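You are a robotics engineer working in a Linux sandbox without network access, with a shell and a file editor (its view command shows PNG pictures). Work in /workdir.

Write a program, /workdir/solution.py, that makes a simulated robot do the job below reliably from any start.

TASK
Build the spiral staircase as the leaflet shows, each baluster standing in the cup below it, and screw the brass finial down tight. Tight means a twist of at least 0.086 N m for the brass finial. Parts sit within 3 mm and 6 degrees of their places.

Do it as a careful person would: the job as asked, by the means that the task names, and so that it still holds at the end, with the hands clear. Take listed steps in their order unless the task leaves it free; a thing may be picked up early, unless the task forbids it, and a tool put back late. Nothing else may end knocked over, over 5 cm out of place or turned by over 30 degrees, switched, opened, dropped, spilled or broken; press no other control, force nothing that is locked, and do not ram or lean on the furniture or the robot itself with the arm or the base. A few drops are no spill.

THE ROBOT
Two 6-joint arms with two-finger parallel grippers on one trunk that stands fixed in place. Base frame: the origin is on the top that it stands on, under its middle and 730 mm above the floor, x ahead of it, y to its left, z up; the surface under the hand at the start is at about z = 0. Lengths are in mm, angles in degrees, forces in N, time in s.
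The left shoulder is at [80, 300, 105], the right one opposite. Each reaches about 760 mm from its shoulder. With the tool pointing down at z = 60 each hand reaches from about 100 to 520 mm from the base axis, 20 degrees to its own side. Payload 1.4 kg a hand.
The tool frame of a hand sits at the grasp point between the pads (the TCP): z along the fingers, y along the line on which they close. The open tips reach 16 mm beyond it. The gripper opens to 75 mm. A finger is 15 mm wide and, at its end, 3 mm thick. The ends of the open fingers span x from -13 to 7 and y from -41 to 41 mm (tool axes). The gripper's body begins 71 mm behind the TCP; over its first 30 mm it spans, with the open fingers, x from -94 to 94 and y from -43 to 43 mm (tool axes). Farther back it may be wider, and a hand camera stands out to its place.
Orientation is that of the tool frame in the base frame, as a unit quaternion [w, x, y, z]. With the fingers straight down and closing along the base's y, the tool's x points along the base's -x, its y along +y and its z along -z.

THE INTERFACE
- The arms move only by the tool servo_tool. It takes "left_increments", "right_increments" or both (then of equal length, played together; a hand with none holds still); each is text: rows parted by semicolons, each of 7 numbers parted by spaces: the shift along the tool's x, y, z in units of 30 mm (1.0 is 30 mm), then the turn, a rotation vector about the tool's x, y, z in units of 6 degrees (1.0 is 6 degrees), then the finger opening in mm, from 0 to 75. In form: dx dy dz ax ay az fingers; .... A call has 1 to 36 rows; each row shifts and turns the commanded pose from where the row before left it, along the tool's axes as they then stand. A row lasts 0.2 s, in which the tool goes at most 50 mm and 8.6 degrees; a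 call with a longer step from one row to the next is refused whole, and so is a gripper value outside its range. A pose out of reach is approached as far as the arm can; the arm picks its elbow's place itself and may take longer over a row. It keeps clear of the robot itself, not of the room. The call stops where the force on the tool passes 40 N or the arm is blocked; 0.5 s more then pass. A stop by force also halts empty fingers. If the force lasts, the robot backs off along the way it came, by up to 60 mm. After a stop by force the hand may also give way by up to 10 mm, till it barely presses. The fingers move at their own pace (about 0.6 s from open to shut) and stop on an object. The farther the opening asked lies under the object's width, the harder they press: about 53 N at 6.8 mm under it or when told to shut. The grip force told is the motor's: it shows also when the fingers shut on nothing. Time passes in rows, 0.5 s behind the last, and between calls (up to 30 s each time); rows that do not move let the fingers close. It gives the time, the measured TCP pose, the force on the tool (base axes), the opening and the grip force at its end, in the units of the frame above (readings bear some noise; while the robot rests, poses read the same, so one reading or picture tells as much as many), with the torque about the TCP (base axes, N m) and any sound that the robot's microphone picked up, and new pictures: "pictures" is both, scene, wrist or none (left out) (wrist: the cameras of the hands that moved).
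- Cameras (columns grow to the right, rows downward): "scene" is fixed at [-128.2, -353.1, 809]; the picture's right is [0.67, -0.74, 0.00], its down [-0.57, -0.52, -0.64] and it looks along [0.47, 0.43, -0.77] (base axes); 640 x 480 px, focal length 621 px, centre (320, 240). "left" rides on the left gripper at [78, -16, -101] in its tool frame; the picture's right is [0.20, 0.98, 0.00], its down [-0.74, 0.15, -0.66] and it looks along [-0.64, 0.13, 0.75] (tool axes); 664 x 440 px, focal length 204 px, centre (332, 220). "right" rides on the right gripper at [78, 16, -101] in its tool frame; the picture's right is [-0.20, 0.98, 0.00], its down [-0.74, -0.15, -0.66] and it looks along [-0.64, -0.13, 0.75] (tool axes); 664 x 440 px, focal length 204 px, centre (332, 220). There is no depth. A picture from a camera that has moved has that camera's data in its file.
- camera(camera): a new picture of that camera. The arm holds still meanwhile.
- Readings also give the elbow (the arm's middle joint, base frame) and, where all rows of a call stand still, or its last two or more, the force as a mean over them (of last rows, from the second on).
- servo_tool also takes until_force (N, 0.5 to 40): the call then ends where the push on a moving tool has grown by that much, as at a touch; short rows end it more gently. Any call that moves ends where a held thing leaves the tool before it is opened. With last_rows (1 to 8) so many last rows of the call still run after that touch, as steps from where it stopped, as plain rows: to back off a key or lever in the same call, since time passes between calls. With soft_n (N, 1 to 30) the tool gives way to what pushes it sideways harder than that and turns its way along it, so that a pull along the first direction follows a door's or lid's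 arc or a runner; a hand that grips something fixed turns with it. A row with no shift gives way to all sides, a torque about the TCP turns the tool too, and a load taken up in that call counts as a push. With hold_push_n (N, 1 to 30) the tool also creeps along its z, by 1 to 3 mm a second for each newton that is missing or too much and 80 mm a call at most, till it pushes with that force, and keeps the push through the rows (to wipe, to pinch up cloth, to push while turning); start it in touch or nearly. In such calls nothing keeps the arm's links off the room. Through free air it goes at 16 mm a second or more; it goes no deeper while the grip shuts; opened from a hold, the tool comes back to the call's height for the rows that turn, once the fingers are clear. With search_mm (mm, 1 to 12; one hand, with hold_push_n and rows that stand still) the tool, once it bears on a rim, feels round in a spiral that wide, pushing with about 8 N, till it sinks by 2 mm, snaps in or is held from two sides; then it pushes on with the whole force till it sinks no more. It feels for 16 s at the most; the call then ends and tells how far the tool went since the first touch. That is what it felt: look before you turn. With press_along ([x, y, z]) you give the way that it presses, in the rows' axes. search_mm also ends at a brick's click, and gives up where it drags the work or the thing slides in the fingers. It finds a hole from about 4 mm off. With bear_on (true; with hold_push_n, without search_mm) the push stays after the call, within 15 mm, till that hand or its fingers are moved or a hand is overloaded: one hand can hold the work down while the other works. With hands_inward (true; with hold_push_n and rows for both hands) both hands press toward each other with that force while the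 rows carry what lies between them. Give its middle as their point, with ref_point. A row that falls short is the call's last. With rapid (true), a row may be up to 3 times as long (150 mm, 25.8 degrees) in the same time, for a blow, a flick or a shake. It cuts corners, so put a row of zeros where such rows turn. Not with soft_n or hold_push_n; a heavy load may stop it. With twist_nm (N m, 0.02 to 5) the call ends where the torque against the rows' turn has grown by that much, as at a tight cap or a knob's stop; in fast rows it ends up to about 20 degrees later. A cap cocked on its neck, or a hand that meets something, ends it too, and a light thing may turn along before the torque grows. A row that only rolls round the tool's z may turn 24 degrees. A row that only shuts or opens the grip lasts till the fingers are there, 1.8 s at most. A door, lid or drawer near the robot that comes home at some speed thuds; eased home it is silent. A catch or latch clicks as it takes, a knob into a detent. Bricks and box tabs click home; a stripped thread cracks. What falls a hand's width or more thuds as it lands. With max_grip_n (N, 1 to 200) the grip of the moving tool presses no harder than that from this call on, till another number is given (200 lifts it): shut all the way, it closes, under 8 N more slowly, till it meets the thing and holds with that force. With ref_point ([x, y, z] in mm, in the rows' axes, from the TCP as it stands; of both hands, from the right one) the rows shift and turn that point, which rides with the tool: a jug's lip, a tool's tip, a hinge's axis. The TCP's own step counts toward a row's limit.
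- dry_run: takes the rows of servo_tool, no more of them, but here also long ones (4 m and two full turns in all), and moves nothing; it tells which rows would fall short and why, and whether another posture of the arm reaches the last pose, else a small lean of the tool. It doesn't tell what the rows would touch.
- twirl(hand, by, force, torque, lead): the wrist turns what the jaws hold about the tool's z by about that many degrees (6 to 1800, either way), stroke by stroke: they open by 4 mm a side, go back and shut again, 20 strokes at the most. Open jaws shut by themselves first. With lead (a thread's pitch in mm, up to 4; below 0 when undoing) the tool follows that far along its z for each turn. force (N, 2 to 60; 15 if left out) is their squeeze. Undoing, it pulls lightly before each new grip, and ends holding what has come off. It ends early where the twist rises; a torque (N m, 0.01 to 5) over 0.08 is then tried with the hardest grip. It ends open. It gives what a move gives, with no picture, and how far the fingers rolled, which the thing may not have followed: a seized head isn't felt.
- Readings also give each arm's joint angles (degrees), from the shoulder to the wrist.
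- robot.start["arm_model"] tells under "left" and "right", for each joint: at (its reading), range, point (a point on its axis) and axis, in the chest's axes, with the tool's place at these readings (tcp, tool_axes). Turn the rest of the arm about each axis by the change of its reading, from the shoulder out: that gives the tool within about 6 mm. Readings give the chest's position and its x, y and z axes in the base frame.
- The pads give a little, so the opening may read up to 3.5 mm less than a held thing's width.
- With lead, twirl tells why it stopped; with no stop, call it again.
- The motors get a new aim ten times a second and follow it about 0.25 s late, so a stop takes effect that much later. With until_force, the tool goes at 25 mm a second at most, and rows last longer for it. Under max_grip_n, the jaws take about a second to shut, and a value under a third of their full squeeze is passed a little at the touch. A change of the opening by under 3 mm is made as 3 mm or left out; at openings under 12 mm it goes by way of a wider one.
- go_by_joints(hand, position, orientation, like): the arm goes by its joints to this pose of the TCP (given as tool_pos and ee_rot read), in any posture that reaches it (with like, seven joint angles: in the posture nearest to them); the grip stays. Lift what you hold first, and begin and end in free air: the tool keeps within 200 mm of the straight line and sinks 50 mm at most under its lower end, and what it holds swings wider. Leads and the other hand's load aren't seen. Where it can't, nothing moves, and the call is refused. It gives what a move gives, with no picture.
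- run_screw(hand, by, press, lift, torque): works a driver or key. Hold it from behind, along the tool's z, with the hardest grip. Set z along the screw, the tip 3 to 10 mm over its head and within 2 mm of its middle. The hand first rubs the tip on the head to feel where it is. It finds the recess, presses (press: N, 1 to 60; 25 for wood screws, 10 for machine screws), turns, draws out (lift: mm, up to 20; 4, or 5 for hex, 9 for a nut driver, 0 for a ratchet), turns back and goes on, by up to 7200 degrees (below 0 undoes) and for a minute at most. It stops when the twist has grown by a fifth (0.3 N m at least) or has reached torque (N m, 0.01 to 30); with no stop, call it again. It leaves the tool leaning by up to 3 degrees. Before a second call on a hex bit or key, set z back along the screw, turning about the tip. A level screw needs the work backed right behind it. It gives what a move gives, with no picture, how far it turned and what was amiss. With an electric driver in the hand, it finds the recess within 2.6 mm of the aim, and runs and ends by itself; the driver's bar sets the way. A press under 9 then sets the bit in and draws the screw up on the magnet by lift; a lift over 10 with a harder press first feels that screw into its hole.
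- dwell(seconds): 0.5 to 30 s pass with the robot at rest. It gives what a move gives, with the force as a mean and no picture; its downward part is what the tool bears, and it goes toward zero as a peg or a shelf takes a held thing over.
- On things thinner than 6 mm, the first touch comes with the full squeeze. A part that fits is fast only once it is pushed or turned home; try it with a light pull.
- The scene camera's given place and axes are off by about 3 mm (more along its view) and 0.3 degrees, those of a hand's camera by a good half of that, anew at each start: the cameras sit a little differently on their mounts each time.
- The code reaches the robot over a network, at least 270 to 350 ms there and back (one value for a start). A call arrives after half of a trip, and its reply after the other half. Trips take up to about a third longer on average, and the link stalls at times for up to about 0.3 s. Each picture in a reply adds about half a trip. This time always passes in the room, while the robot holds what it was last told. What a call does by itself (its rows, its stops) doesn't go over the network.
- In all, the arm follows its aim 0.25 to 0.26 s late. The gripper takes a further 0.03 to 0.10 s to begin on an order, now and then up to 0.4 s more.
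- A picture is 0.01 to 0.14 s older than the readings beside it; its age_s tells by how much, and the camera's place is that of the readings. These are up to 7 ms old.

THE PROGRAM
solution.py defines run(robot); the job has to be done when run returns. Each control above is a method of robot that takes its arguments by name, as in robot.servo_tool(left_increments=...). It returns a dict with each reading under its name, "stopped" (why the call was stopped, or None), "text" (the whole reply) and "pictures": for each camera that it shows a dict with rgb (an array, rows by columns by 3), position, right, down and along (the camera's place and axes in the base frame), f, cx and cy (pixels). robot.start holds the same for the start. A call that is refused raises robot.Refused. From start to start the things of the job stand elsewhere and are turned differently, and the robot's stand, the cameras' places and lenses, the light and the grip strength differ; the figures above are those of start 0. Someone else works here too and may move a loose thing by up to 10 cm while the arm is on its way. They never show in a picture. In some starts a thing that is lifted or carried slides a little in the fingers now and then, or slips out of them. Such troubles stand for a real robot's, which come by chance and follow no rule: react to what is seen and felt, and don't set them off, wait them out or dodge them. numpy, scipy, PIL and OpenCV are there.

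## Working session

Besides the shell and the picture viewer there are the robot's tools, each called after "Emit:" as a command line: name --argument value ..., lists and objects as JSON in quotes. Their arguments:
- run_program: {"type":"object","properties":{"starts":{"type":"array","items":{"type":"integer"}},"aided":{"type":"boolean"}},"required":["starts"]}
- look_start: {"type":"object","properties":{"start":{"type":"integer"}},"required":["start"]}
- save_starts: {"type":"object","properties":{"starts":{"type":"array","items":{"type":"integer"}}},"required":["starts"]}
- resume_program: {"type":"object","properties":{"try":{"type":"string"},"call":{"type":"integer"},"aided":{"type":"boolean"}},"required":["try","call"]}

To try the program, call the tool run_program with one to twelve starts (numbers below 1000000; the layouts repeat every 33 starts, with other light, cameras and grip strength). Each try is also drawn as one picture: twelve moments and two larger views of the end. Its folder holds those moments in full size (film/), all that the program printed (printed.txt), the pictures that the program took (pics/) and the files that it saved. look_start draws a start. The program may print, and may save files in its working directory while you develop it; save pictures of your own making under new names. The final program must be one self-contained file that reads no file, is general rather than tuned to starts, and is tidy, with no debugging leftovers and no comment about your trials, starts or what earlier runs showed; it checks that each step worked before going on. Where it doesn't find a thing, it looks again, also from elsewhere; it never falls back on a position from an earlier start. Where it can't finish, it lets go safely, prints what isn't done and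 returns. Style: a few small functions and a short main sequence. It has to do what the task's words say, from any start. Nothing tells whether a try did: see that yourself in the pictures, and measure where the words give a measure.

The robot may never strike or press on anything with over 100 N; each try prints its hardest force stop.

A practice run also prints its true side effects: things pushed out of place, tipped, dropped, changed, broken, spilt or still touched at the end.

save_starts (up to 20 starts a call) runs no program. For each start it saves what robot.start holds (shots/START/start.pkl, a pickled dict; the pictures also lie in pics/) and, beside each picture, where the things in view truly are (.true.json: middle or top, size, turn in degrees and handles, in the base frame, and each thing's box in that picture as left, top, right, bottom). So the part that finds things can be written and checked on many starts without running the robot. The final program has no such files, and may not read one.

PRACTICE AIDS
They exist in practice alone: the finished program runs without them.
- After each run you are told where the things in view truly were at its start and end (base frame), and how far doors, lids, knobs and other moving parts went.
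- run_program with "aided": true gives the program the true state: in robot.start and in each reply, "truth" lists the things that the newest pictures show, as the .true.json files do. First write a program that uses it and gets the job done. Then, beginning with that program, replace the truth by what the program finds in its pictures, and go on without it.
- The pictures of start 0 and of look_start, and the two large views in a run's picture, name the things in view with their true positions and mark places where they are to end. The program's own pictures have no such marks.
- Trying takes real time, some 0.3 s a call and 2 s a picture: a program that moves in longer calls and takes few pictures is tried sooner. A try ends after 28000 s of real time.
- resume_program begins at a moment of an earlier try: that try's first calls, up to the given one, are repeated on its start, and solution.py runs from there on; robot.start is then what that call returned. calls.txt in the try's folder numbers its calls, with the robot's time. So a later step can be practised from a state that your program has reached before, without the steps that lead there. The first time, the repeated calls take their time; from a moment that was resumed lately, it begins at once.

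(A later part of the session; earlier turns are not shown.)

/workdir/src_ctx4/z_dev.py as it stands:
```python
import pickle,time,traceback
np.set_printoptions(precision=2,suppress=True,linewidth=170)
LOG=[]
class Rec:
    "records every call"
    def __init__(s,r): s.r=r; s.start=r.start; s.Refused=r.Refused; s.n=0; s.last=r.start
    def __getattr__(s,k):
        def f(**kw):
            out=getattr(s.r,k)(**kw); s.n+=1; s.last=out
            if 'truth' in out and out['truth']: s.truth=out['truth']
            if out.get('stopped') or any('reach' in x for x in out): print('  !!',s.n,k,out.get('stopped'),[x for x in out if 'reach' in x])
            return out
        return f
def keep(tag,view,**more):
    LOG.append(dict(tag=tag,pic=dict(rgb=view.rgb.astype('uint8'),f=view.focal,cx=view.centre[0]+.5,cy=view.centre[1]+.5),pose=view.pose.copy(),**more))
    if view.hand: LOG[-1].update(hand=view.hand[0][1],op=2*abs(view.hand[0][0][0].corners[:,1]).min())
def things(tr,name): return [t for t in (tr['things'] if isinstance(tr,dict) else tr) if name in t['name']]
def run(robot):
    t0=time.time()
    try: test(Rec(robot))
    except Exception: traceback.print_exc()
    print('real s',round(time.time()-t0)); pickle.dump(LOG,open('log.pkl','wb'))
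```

```bash
cd /workdir; wc -l src/*.py; ls runs | tail -8
```

```text
  143 src/a_geometry.py
  333 src/b_vision.py
  128 src/b_zparts.py
  137 src/c_arm.py
  147 src/d_room.py
  112 src/e_find.py
  133 src/f_survey.py
  125 src/g_plan.py
  320 src/h_work.py
   62 src/i_main.py
  100 src/z_dev.py
 1740 total
026_start20
026_start25
026_start7
027_start0
027_start14
027_start25
027_start3
027_start7
```

```bash
cd /workdir; cat src/h_work.py
```

```text
# ---------------------------------------------------------------- taking and putting down

SQUEEZE = 40.0


def hiders(parts, pose):
    """The solids of those parts that stand near enough to a pose to hide what is there."""
    return [(part.kind.solids, part.pose) for part in parts if norm((part.pose - pose)[:3, 3]) < 130]


def refit(room, arm, part, reach):
    """Corrects the pose of a loose part by a look from the hand. Tells whether the part is there."""
    others = hiders(without(room.parts, part), part.pose)
    pose, share, _ = trace(arm.look(), part.kind.solids, part.pose, [3, 3, 1.5, 2, 2, 3], reach, others)
    if share > part.kind.share - 0.15:
        part.pose = pose
    return part.pose is pose and share > 0


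def approach(room, arm, part, grip):
    """Brings the open fingers round a part, looking at it on the way."""
    arm.grip(grip.opening)
    far = room.comfort(arm, [backed(part.pose @ grip.pose, distance) for distance in (60, 80)]).min() > 10
    room.travel(arm, arm.solve(backed(part.pose @ grip.pose, 80 if far else STANDOFF)))
    part.lost = not refit(room, arm, part, 14)
    if part.lost:
        raise Trouble(f"the {part.kind.name} is not where it was")
    for distance in (STANDOFF, 10)[not far:]:
        arm.reach(backed(part.pose @ grip.pose, distance), distance / 4)
        refit(room, arm, part, 5)
    arm.reach(part.pose @ grip.pose)


def take(room, arm, part, grip, lift=45.0):
    """Picks a part up and measures how it lies in the fingers."""
    room.failures[grip] += 1
    approach(room, arm, part, grip)
    arm.grip(0, SQUEEZE)
    room.loose.remove(part)
    arm.load, arm.hold = Part(part.kind, inv(grip.held.pose)), grip.held
    arm.tremble(arm.line(shift(z=min(lift, 22)) @ arm.goal(), 2.5))
    if lift > 22:
        arm.settle(arm.line(shift(z=lift - 22) @ arm.goal()))
    pose, share, _ = trace(arm.look(), part.kind.solids, arm.pose() @ arm.load.pose, [2] * 6, 8, hiders(room.parts, arm.pose()))
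    if share < part.kind.share - 0.2:
        raise Trouble(f"the {part.kind.name} lies askew in the fingers")
    arm.load.pose = inv(arm.pose()) @ pose
    room.failures[grip] -= 1


def let_go(room, arm):
    """Opens the fingers and backs off. The part is among the loose ones again."""
    part, arm.load = Part(arm.load.kind, arm.pose() @ arm.load.pose), None
    room.loose.append(part)
    arm.grip(arm.hold.opening)
    arm.settle(arm.line(backed(arm.goal(), STANDOFF)))
    return part


def put_down(room, arm, pose):
    """Lays the held part on the table."""
    goal = pose @ inv(arm.load.pose)
    goal[2, 3] -= place(pose, arm.load.kind.corners)[:, 2].min()
    room.travel(arm, arm.solve(shift(z=45) @ goal))
    arm.reach(shift(z=10) @ goal)
    arm.tremble(arm.line(shift(z=-1) @ goal, 2))
    part = let_go(room, arm)
    part.lost = not refit(room, arm, part, 10)


def restage(room, plan, parts):
    """Moves one of some parts, with either hand, to where the left hand can do better with it."""
    for arm in room.arms:
        room.park(arm)
    options = [(*plan.best_restaging(arm, part), arm, part) for arm in room.arms for part in parts]
    cost, grip, pose, arm, part = min(options, key=lambda option: option[0])
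    if cost == np.inf:
        raise Trouble(f"neither hand can get at a {plan.kind.name}")
    take(room, arm, part, grip)
    put_down(room, arm, pose)
    if arm is room.right:
        room.park(arm)


# ---------------------------------------------------------------- bringing a part to its seat

def standing(seat, pose):
    """How a part stands to its seat: how far off the axis, how high, and by how much it is turned."""
    local = inv(seat) @ pose
    return norm(local[:2, 3]), local[2, 3], wrap(bearing(local[:3, 0]) - 80) + 80


def is_seated(kind, seat, pose):
    """Whether the bore and, on a tread or the landing, the baluster's foot are in their places."""
    points = np.array([(0, 0, 0), (0, 0, kind.height) if kind.round else (REACH, 0, 0)])
    errors = place(inv(seat) @ pose, points) - points
    return norm(errors[:, :2], axis=1).max() < 2.4 and errors[:, 2].max() < kind.proud + 1.6


def landmark(room, kind, at_entry):
    """The solids by which a part is aimed, their pose, and the built part that they belong to."""
    below = room.built[-1]
    if at_entry and kind not in (NEWEL, FINIAL):
        length = min(110, room.next_seat(kind)[1])
        return [post((0, 0, 0), 2.7, -length, 0, BRASS)], room.base @ shift(z=POLE), room.built[0]
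    below = room.built[0] if below.kind is NEWEL else below
    return below.kind.solids, below.pose, below


def sight(room, part, at_entry=False):
    """Looks from the left hand at a part near its seat and corrects its pose. Gives the seat as it shows from there."""
    view, (solids, mark, owner) = room.left.look(), landmark(room, part.kind, at_entry)
    near = hiders(without(without(room.parts, owner), part), part.pose)
    pose, share, edges = trace(view, part.kind.solids, part.pose, [2] * 6, 8, [*near, (solids, mark)])
    found, mark_share, mark_edges = trace(view, solids, mark, [2, 2, 1, 0.1, 0.1, 2], 10, [*near, (part.kind.solids, pose)])
    marks = [mark_edges if mark_share > 0.3 else None, tile_edges(view, found) if solids is BASE.solids else None]
    marks = [(view, 1, edges) for edges in marks if edges is not None]
    room.built[0].lost, part.lost = not marks, share < 0.3
    if part.lost or not marks:
        raise Trouble(f"the {part.kind.name if marks else 'base'} is not where it should be")
    part.pose, found = fuse([(view, 0, edges), *marks], [part.pose, mark], [[1.5] * 6, [1.5, 1.5, 1, 0.05, 0.05, 2]])
    motion = found @ inv(mark)
    seat = motion @ room.next_seat(part.kind)[0]
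    room.move_base(levelled(motion @ room.base))
    return seat


def sight_load(room, at_entry=False):
    """Looks how the held part lies in the left hand. Gives its seat, and how it stands to that."""
    left = room.left
    part = Part(left.load.kind, left.pose() @ left.load.pose)
    seat = sight(room, part, at_entry)
    left.load.pose = inv(left.pose()) @ part.pose
    return seat, standing(seat, part.pose)


def over(arm, seat, height, angle):
    """The tool pose that holds the load at some height and turn over its seat."""
    return seat @ shift(z=height) @ turn(z=angle) @ inv(arm.load.pose)


def thread(room, plan, angle):
    """Sets the held part over the pole's tip or into its socket, trying nearer and farther if it does not go on."""
    left, depth = room.left, max(plan.entry - 11, plan.kind.proud - 3)
    room.travel(left, left.solve(over(left, plan.seat, plan.entry + HOVER, angle)))
    left.trim()
    away = unit((plan.seat - left.pose() @ left.mount)[:3, 3] * [1, 1, 0])
    for farther in (0, 2, -2, 4, -4, 0):
        for look in range(3):
            seat = shift(*farther * away) @ sight_load(room, True)[0]
            if look and standing(seat, left.pose() @ left.load.pose)[0] < 1:
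                break
            left.reach(over(left, seat, plan.entry + 5, angle), 1.2)
        left.tremble(left.line(over(left, seat, depth, angle), 1))
        seat, (off, height, _) = sight_load(room, True)
        if off < 6 and height < depth + (3 if plan.kind is NEWEL else 5):
            return shift(*((left.pose() @ left.load.pose) - seat)[:2, 3]) @ seat, depth
        left.reach(shift(z=plan.entry + 8 - depth) @ left.goal())
    room.built[0].lost = True
    raise Trouble(f"the {plan.kind.name} does not go on")


def lower(room, seat, way):
    """Carries the held part along the pole through (height, turn) steps."""
    left = room.left
    steps = [step for start, end in zip(way, way[1:])
             for step in np.linspace(start, end, int(max(abs(end - start) / [4, 3])) + 2)[1:]]
    left.tremble(left.rows([over(left, seat, *step) for step in steps]))


def set_home(room, angle):
    """Sets the held part down from just over its seat, and lets go. A turn of zero is its place."""
    left, kind, turned = room.left, room.left.load.kind, angle
    for attempt in range(4):
        for _ in range(3):
            seat, (_, _, now) = sight_load(room)
            if kind.round or abs(now - angle) < (4 if angle else 0.9):
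                break
            turned += np.clip(angle - now, -6, 6)
            left.settle(left.line(over(left, seat, LOW, turned)))
        left.tremble(left.line(over(left, seat, -2.5 - attempt, turned), 1))
        seat, _ = sight_load(room)
        if kind.round or angle or is_seated(kind, seat, left.pose() @ left.load.pose):
            break
        left.tremble(left.line(over(left, seat, LOW, turned), 2))


def release(room):
    """Lets go of the part at its seat, and counts it as built if it has stayed in place."""
    part = let_go(room, room.left)
    accept(room, part, sight(room, part))


def accept(room, part, seat):
    if is_seated(part.kind, seat, part.pose):
        room.loose.remove(part)
        room.built.append(Part(part.kind, room.next_seat(part.kind)[0]))


def install(room, plan):
    """Brings the held part from anywhere down to its seat."""
    way = plan.way_down(room.left.hold)[1]
    if way is None:
        raise Trouble(f"there is no way to the seat of the {plan.kind.name}")
    seat, depth = thread(room, plan, way[0, 1])
    if depth > LOW:
        lower(room, seat, np.minimum(way, [depth, np.inf]))
        set_home(room, way[-1, 1])
    release(room)


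def turn_home(room, plan, part):
    """Takes a part that rests on the pole anew, and turns it toward its place."""
    _, _, angle = standing(plan.seat, part.pose)
    cost, grip, goal = plan.best_turn(angle)
    if cost == np.inf:
        raise Trouble(f"the {part.kind.name} on the pole is out of reach")
    take(room, room.left, part, grip, LOW)
    seat, (_, height, angle) = sight_load(room)
    lower(room, seat, np.array([(height, angle), (max(height, LOW), angle), (max(height, LOW), goal), (LOW, goal)]))
    set_home(room, goal)
    release(room)


def advance(room, kind):
    """Takes the next step toward having a part of this kind in its place."""
    parts = [part for part in room.loose if part.kind is kind]
    plan = Plan(room, kind, room.parts)
    mounted = [part for part in parts if standing(plan.seat, part.pose)[0] < 8 and kind not in (NEWEL, FINIAL)]
    if room.left.load:
        install(room, plan)
    elif not parts:
        search(room, kind, room.base[:3, 3])
    elif mounted:
        turn_home(room, Plan(room, kind, without(room.parts, mounted[0])), mounted[0])
    elif pick := plan.best_pick(parts):
        take(room, room.left, *pick)
    else:
        restage(room, plan, parts)


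# ---------------------------------------------------------------- screwing the finial down

TWIST = 0.15  # N m at which a stroke ends
WRENCH = tool((0, 0, 13), 0, 75) @ shift(z=-7)  # the tool's pose in the frame of the finial's seat


def orbit(room):
    """The tool poses of the longest clockwise stroke round the finial that is clear."""
    left, centre = room.left, room.built[-1].pose[:3, 3]
    poses = shift(*centre) @ joint_turns(2, bearing(centre - left.root) + np.arange(57, -58, -6)) @ WRENCH
    clear = room.comfort(left, [poses, backed(poses, STANDOFF)], opening=34, parts=room.built[:-1]).min(0) > LEAST
    poses = max((poses[run][clear[run]] for run in np.split(np.arange(len(poses)), np.flatnonzero(~clear))), key=len)
    if len(poses) < 6:
        raise Trouble("there is no room to turn the finial")
    return poses


def find_axis(room):
    """Looks at the finial from both ends of the stroke. Gives the gap that is left under it."""
    left, poses, (sleeve, finial), sightings = room.left, backed(orbit(room), STANDOFF), room.built[-2:], []
    room.travel(left, left.solve(poses[-1]))
    for path in (poses[-1:], poses[::-1]):
        left.settle(left.rows(path))
        view = left.look()
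        for index, part in enumerate((finial, sleeve)):
            pose = part.pose @ shift(z=3 * (part is finial))
            _, share, edges = trace(view, part.kind.solids, pose, [4, 4, 3, 0.1, 0.1, 1], 12, hiders(without(room.built, part), pose))
            if share > 0.3:
                sightings.append((view, index, edges))
    if sum(index == 0 for _, index, _ in sightings) < 2:
        room.built[0].lost = True
        raise Trouble("the finial is not where it should be")
    top, below = fuse(sightings, [finial.pose @ shift(z=3), sleeve.pose], [[5, 5, 3, 0.1, 0.1, 1]] * 2, [0.5, 0.5, 0.5, 0.1, 0.1, 0.1])
    room.move_base(shift(*(top - finial.pose)[:2, 3]) @ room.base)
    return (top - below)[2, 3] - SLEEVE.height


def stroke(arm, poses):
    """Grips the finial, turns it through the poses and lets go. Tells whether the twist has ended the turn."""
    arm.grip(0, 45)
    if not arm.holding():
        raise Trouble("the fingers have missed the finial")
    path = np.array(arm.rows(shift(z=-1) @ poses))
    try:
        arm.follow(path[1:6] + 0.8 * FRICTION * np.clip(np.diff(path[:6], axis=0) / 0.3, -1, 1), twist_nm=TWIST)
    except Trouble:
        if "torque" not in (arm.reply["stopped"] or ""):
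            raise
        arm.droop, droop = np.zeros(6), arm.droop
        arm.grip(34)
        arm.anchor()
        arm.droop = droop
        return True
    arm.tremble(list(path[5:]))
    arm.grip(34)
    return False


def tighten(room):
    """Screws the finial down until two strokes in a row end at the twist, with no gap left under it."""
    left, stops = room.left, 0
    left.hold = FINIAL.grips[0]
    left.grip(34)
    for _ in range(16):
        gap = find_axis(room)
        if stops >= 2 and gap < 2.5:
            return
        poses, stops = orbit(room), 0
        left.reach(poses[0])
        for _ in range(6):
            stops = stops + 1 if stroke(left, poses) else 0
            here = np.argmin(norm(left.solve(poses) - left.aim, axis=1))
            left.settle(left.rows(poses[here::-1]))
            if stops >= 2:
                break
        left.settle(left.line(backed(poses[0], STANDOFF)))
    raise Trouble("the finial does not get tight")
```

```bash
cd /workdir; cat src/i_main.py src/z_dev.py; cat mk.sh
```

```text
# ---------------------------------------------------------------- the job

def steady(room, arm):
    """After trouble: takes stock of what an arm holds, lets go of what is on the pole, and backs off."""
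    arm.reply = room.robot.dwell(seconds=0.5)
    if arm.load:
        seat, entry = room.next_seat(arm.load.kind)
        off, height, _ = standing(seat, arm.pose() @ arm.load.pose)
        if not arm.holding() or (off < 6 and height < entry - 2):
            let_go(room, arm).lost = True
    elif arm.opening == 0:
        arm.grip(40)
        arm.settle(arm.line(backed(arm.goal(), STANDOFF)))


def find_lost(room):
    """Looks for whatever is not where it was."""
    if room.built[0].lost:
        relocate(room)
        room.built[0].lost = False
    for part in [part for part in room.loose if part.lost]:
        room.loose.remove(part)
        search(room, part.kind, part.middle())


def attempt(room, step, *arguments):
    """Does a step. Tells whether that went without trouble, and tidies up if not."""
    try:
        find_lost(room)
        step(room, *arguments)
        return True
    except (Trouble, room.robot.Refused) as trouble:
        print(f"Trouble: {trouble}.")
    for arm in room.arms:
        with suppress(Trouble):
            steady(room, arm)
    return False


def build(room):
    """Puts the parts in place in their order, and tightens the finial."""
    for number, kind in enumerate(ORDER, 1):
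        for _ in range(14):
            if len(room.built) <= number:
                attempt(room, advance, kind)
        if len(room.built) <= number:
            raise Trouble(f"part {number}, a {kind.name}, and those after it are not in place")
    if not any(attempt(room, tighten) for _ in range(4)):
        raise Trouble("the finial is not tight")


def run(robot):
    room = Room(robot)
    try:
        survey(room)
        build(room)
        print("The staircase is built and the finial is tight.")
    except (Trouble, robot.Refused) as trouble:
        print(f"Not done: {trouble}.")
    for arm in room.arms:
        with suppress(Trouble):
            room.park(arm)


# ======== development only
import pickle,time,traceback,base64,builtins
np.set_printoptions(precision=1,suppress=True,linewidth=200)
LOG=[]; TXT=open('log.txt','w'); KINDS=dict(tread=TREAD,landing=LANDING,sleeve=SLEEVE,newel=NEWEL,finial=FINIAL,base=BASE); NAME={v:k for k,v in KINDS.items()}
class Rec:
    def __init__(s,r): s.r=r; s.start=r.start; s.Refused=r.Refused; s.n=0; s.last=r.start; s.truth=[]
    def __getattr__(s,k):
        def f(**kw):
            out=getattr(s.r,k)(**kw); s.n+=1; s.last=out if 'time_s' in out else s.last
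            if out.get('truth'): t=out['truth']; s.truth=[x for x in (t['things'] if isinstance(t,dict) else t) if any(w in x['name'] for w in KINDS)]
            odd={x:out[x] for x in out if not x.startswith(('left_','right_','chest','time','text','stopped','pictures','truth','arm_model','taken','left j','right j')) or 'reach' in x}
            if out.get('stopped') or odd: say('  !!',k,str(out.get('stopped'))[:90],str(odd)[:150])
            return out
        return f
def say(*a): builtins.print('%4d %5.0f'%(REC.n,REC.last.get('time_s',0)),*a,file=TXT,flush=True)
def print(*a): say(*a); OUT.append(' '.join(map(str,a)))
OUT=[]
def gname(g):
    h=g.held; return '~'*(h is not g)+'%s%.0f/%.0f'%('h' if h.width==17.7 else 'e' if h.width==28.4 else 'b' if h.cost else '',bearing(h.pose[:3,1])-90,np.degrees(np.arctan2(-h.pose[2,0],-h.pose[2,2])))
def brief(x):
    if isinstance(x,Part): return '%s@%s'%(NAME[x.kind],x.pose[:3,3].round())
    if isinstance(x,Grip): return gname(x)
    if isinstance(x,(Arm,Kind)): return x.name
    if isinstance(x,np.ndarray): return str(x[:3,3]) if x.shape==(4,4) else str(x) if x.size<7 else '..'
    if isinstance(x,(tuple,list)): return '('+' '.join(map(brief,x))+')' if len(x)<5 else '..'
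    if isinstance(x,(float,np.floating)): return '%.1f'%x
    return '' if isinstance(x,(Room,Plan,View)) else str(x)
def spy(name,before=True,after=None):
    f=globals()[name]
    def g(*a,**k):
        if before: say(name,*map(brief,a))
        r=f(*a,**k)
        if after: after(r,*a)
        return r
    globals()[name]=g
_look=Arm.look
def look(arm):
    v=_look(arm); v.n=(REC.n,arm.name); LOG.append(dict(tag='view',n=v.n,pose=v.pose,hand=v.hand[0][1],op=v.opening,q=v.joints,truth=REC.truth)); return v
Arm.look=look
_settle=Arm.settle
def settle(arm,*a,**k):
    _settle(arm,*a,**k); LOG.append(dict(tag='rest',n=REC.n,arm=arm.name,aim=arm.aim,sent=arm.sent,q=arm.reading(),lag=(arm.pose()-arm.goal())[:3,3],load=bool(arm.load)))
Arm.settle=settle
SHARES=[]
def traced(r,view,solids,pose,doubt,reach=0,others=()):
    if hasattr(view,'n'):
        k=next((n for n,x in KINDS.items() if x.solids is solids),'rod'); SHARES.append('%s%s%.2f'%(view.n[1][0].upper(),k[0],r[1]))
        LOG.append(dict(tag='trace',n=view.n,kind=k,prior=pose,fit=r[0],share=r[1],vpose=view.pose,hand=view.hand[0][1],op=view.opening,len=-solids[0].corners[:,2].min()))
spy('trace',False,traced)
def shares(): s=' '.join(SHARES[-4:]); SHARES.clear(); return s
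def lag(arm): return 'lag%s'%(arm.pose()-arm.goal())[:3,3]
def inhand(arm): d=arm.hold.pose@arm.load.pose; return 'hand%s%s w%.1f'%(d[:3,3],rotation(d),arm.width())
def true(kind,near):
    T=[t for t in REC.truth if NAME[kind] in t['name']]
    if not T: return ''
    t=min(T,key=lambda t:norm(np.array(t['centre'])-near)); return 'T%s y%d t%d'%(np.array(t['centre']).astype(int),t['yaw'],t['tilt'])
CEN={TREAD:(29.5,6.4,36.5),LANDING:(29.5,21,36.5),SLEEVE:(0,0,28),NEWEL:(0,0,34),FINIAL:(0,0,17),BASE:(0,0,95)}
def versus(kind,pose): c=place(pose,CEN[kind]); return '%s %s y%.0f %s'%(NAME[kind],c,bearing(pose[:3,0]),true(kind,c))
for _n in ('put_down','restage','thread','lower','set_home','turn_home','search','relocate','tighten','steady','study'): spy(_n)
spy('take',True,lambda r,room,arm,*a:say('   took',inhand(arm),shares()))
spy('refit',False,lambda r,room,arm,part,reach:say('   refit',r,versus(part.kind,part.pose),lag(arm),shares()))
spy('sight_load',False,lambda r,room,*a:say('   sight',(inv(r[0])@room.left.pose()@room.left.load.pose)[:3,3],'a%.1f'%r[1][2],inhand(room.left),lag(room.left),shares(),'base',room.base[:2,3],true(BASE,0)))
spy('accept',False,lambda r,room,part,seat:say('   accept',part not in room.loose,(inv(seat)@part.pose)[:3,3],rotation(inv(seat)@part.pose),versus(part.kind,part.pose),shares()))
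spy('find_axis',False,lambda r,room:say('   axis gap %.1f'%r,versus(FINIAL,room.built[-1].pose),true(BASE,0),shares()))
spy('stroke',False,lambda r,arm,poses:say('   stroke',len(poses),r,lag(arm)))
spy('find_parts',False,lambda r,room,*a:say('   found; missing',[k.name for k in set(ORDER) if room.missing(k)>0]))
def surveyed(r,room):
    say('walls',np.array([*(w[0][3] for w in room.walls),room.walls[1][1][3]]),'base',room.base[:3,3],'%.0f'%bearing(room.base[:3,0]))
    for a in room.arms: say(a.name,a.bias,a.stand[:3,3],rotation(a.stand))
    REC.truth=list({tuple(t['centre']):t for e in LOG if e['tag']=='view' for t in e['truth']}.values())
    for p in room.parts: say('   ',versus(p.kind,p.pose))
spy('survey',False,surveyed)
def freeze(room):
    part=lambda p:p and (NAME[p.kind],p.pose.copy(),p.lost)
    arms=[{**{k:v for k,v in a.__dict__.items() if k not in('robot','reply','load','hold')},'load':part(a.load),'hold':a.load and a.load.kind.grips.index(a.hold)} for a in room.arms]
    return pickle.dumps(dict(arms=arms,loose=[part(p) for p in room.loose],built=[part(p) for p in room.built],walls=room.walls,mast=room.mast,n=REC.n))
def thaw(robot,blob):
    S=pickle.loads(blob); part=lambda p:p and Part(KINDS[p[0]],p[1],p[2]); room=Room.__new__(Room); room.robot=robot; room.dice=np.random.default_rng(0); room.failures=Counter(); arms=[]
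    for d in S['arms']:
        a=Arm.__new__(Arm); a.__dict__.update(d); a.robot=robot; a.reply=robot.start; a.load=part(d['load']); a.hold=a.load and a.load.kind.grips[d['hold']]; arms.append(a)
    room.left,room.right=room.arms=tuple(arms); room.loose=[part(p) for p in S['loose']]; room.built=[part(p) for p in S['built']]; room.walls=S['walls']; room.mast=S['mast']; robot.n=S['n']; return room
_attempt=attempt
class Enough(Exception): pass
LIMIT=99; TROUBLES=99
def attempt(room,step,*a):
    LOG.append(dict(tag='state',n=REC.n,blob=freeze(room))); say('STEP',len(room.built),*map(brief,a),'cpu %.0f mem %d'%(time.process_time(),__import__('resource').getrusage(0).ru_maxrss/1e3)); ROOM[:]=[room]
    if len(room.built)>LIMIT or sum(o.startswith('Trouble') for o in OUT)>=TROUBLES: raise Enough
    return _attempt(room,step,*a)
_run=run; ROOM=[]; STATE=None
def run(robot):
    global REC
    t0=time.time(); REC=Rec(robot)
    try:
        if STATE: build(thaw(REC,base64.b64decode(STATE)))
        else: _run(REC)
    except Enough: pass
    except Exception: say(traceback.format_exc()); OUT.append(traceback.format_exc()[-150:])
    builtins.print('built',len(ROOM[0].built)-1 if ROOM else None,'real',round(time.time()-t0),'troubles',sum(o.startswith('Trouble') for o in OUT),OUT[-1:]); pickle.dump(LOG,open('log.pkl','wb'))
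#!/bin/sh
# ./mk.sh final | ./mk.sh 'LIMIT=3;TROUBLES=2' [RUN CALL]
cd /workdir
if [ "$1" = final ]; then cat src/[a-y]_*.py > solution.py; else cat src/[a-z]_*.py > solution.py; echo "$1" >> solution.py; fi
if [ -n "$2" ]; then python - "$2" "$3" >> solution.py <<'PY'
import pickle,glob,sys,base64
e=[e for e in pickle.load(open(glob.glob('/workdir/runs/%s*'%sys.argv[1])[0]+'/log.pkl','rb')) if e['tag']=='state' and e['n']==int(sys.argv[2])][0]
print('STATE=%r'%base64.b64encode(e['blob']))
PY
fi
python -m py_compile solution.py && wc -l solution.py
```

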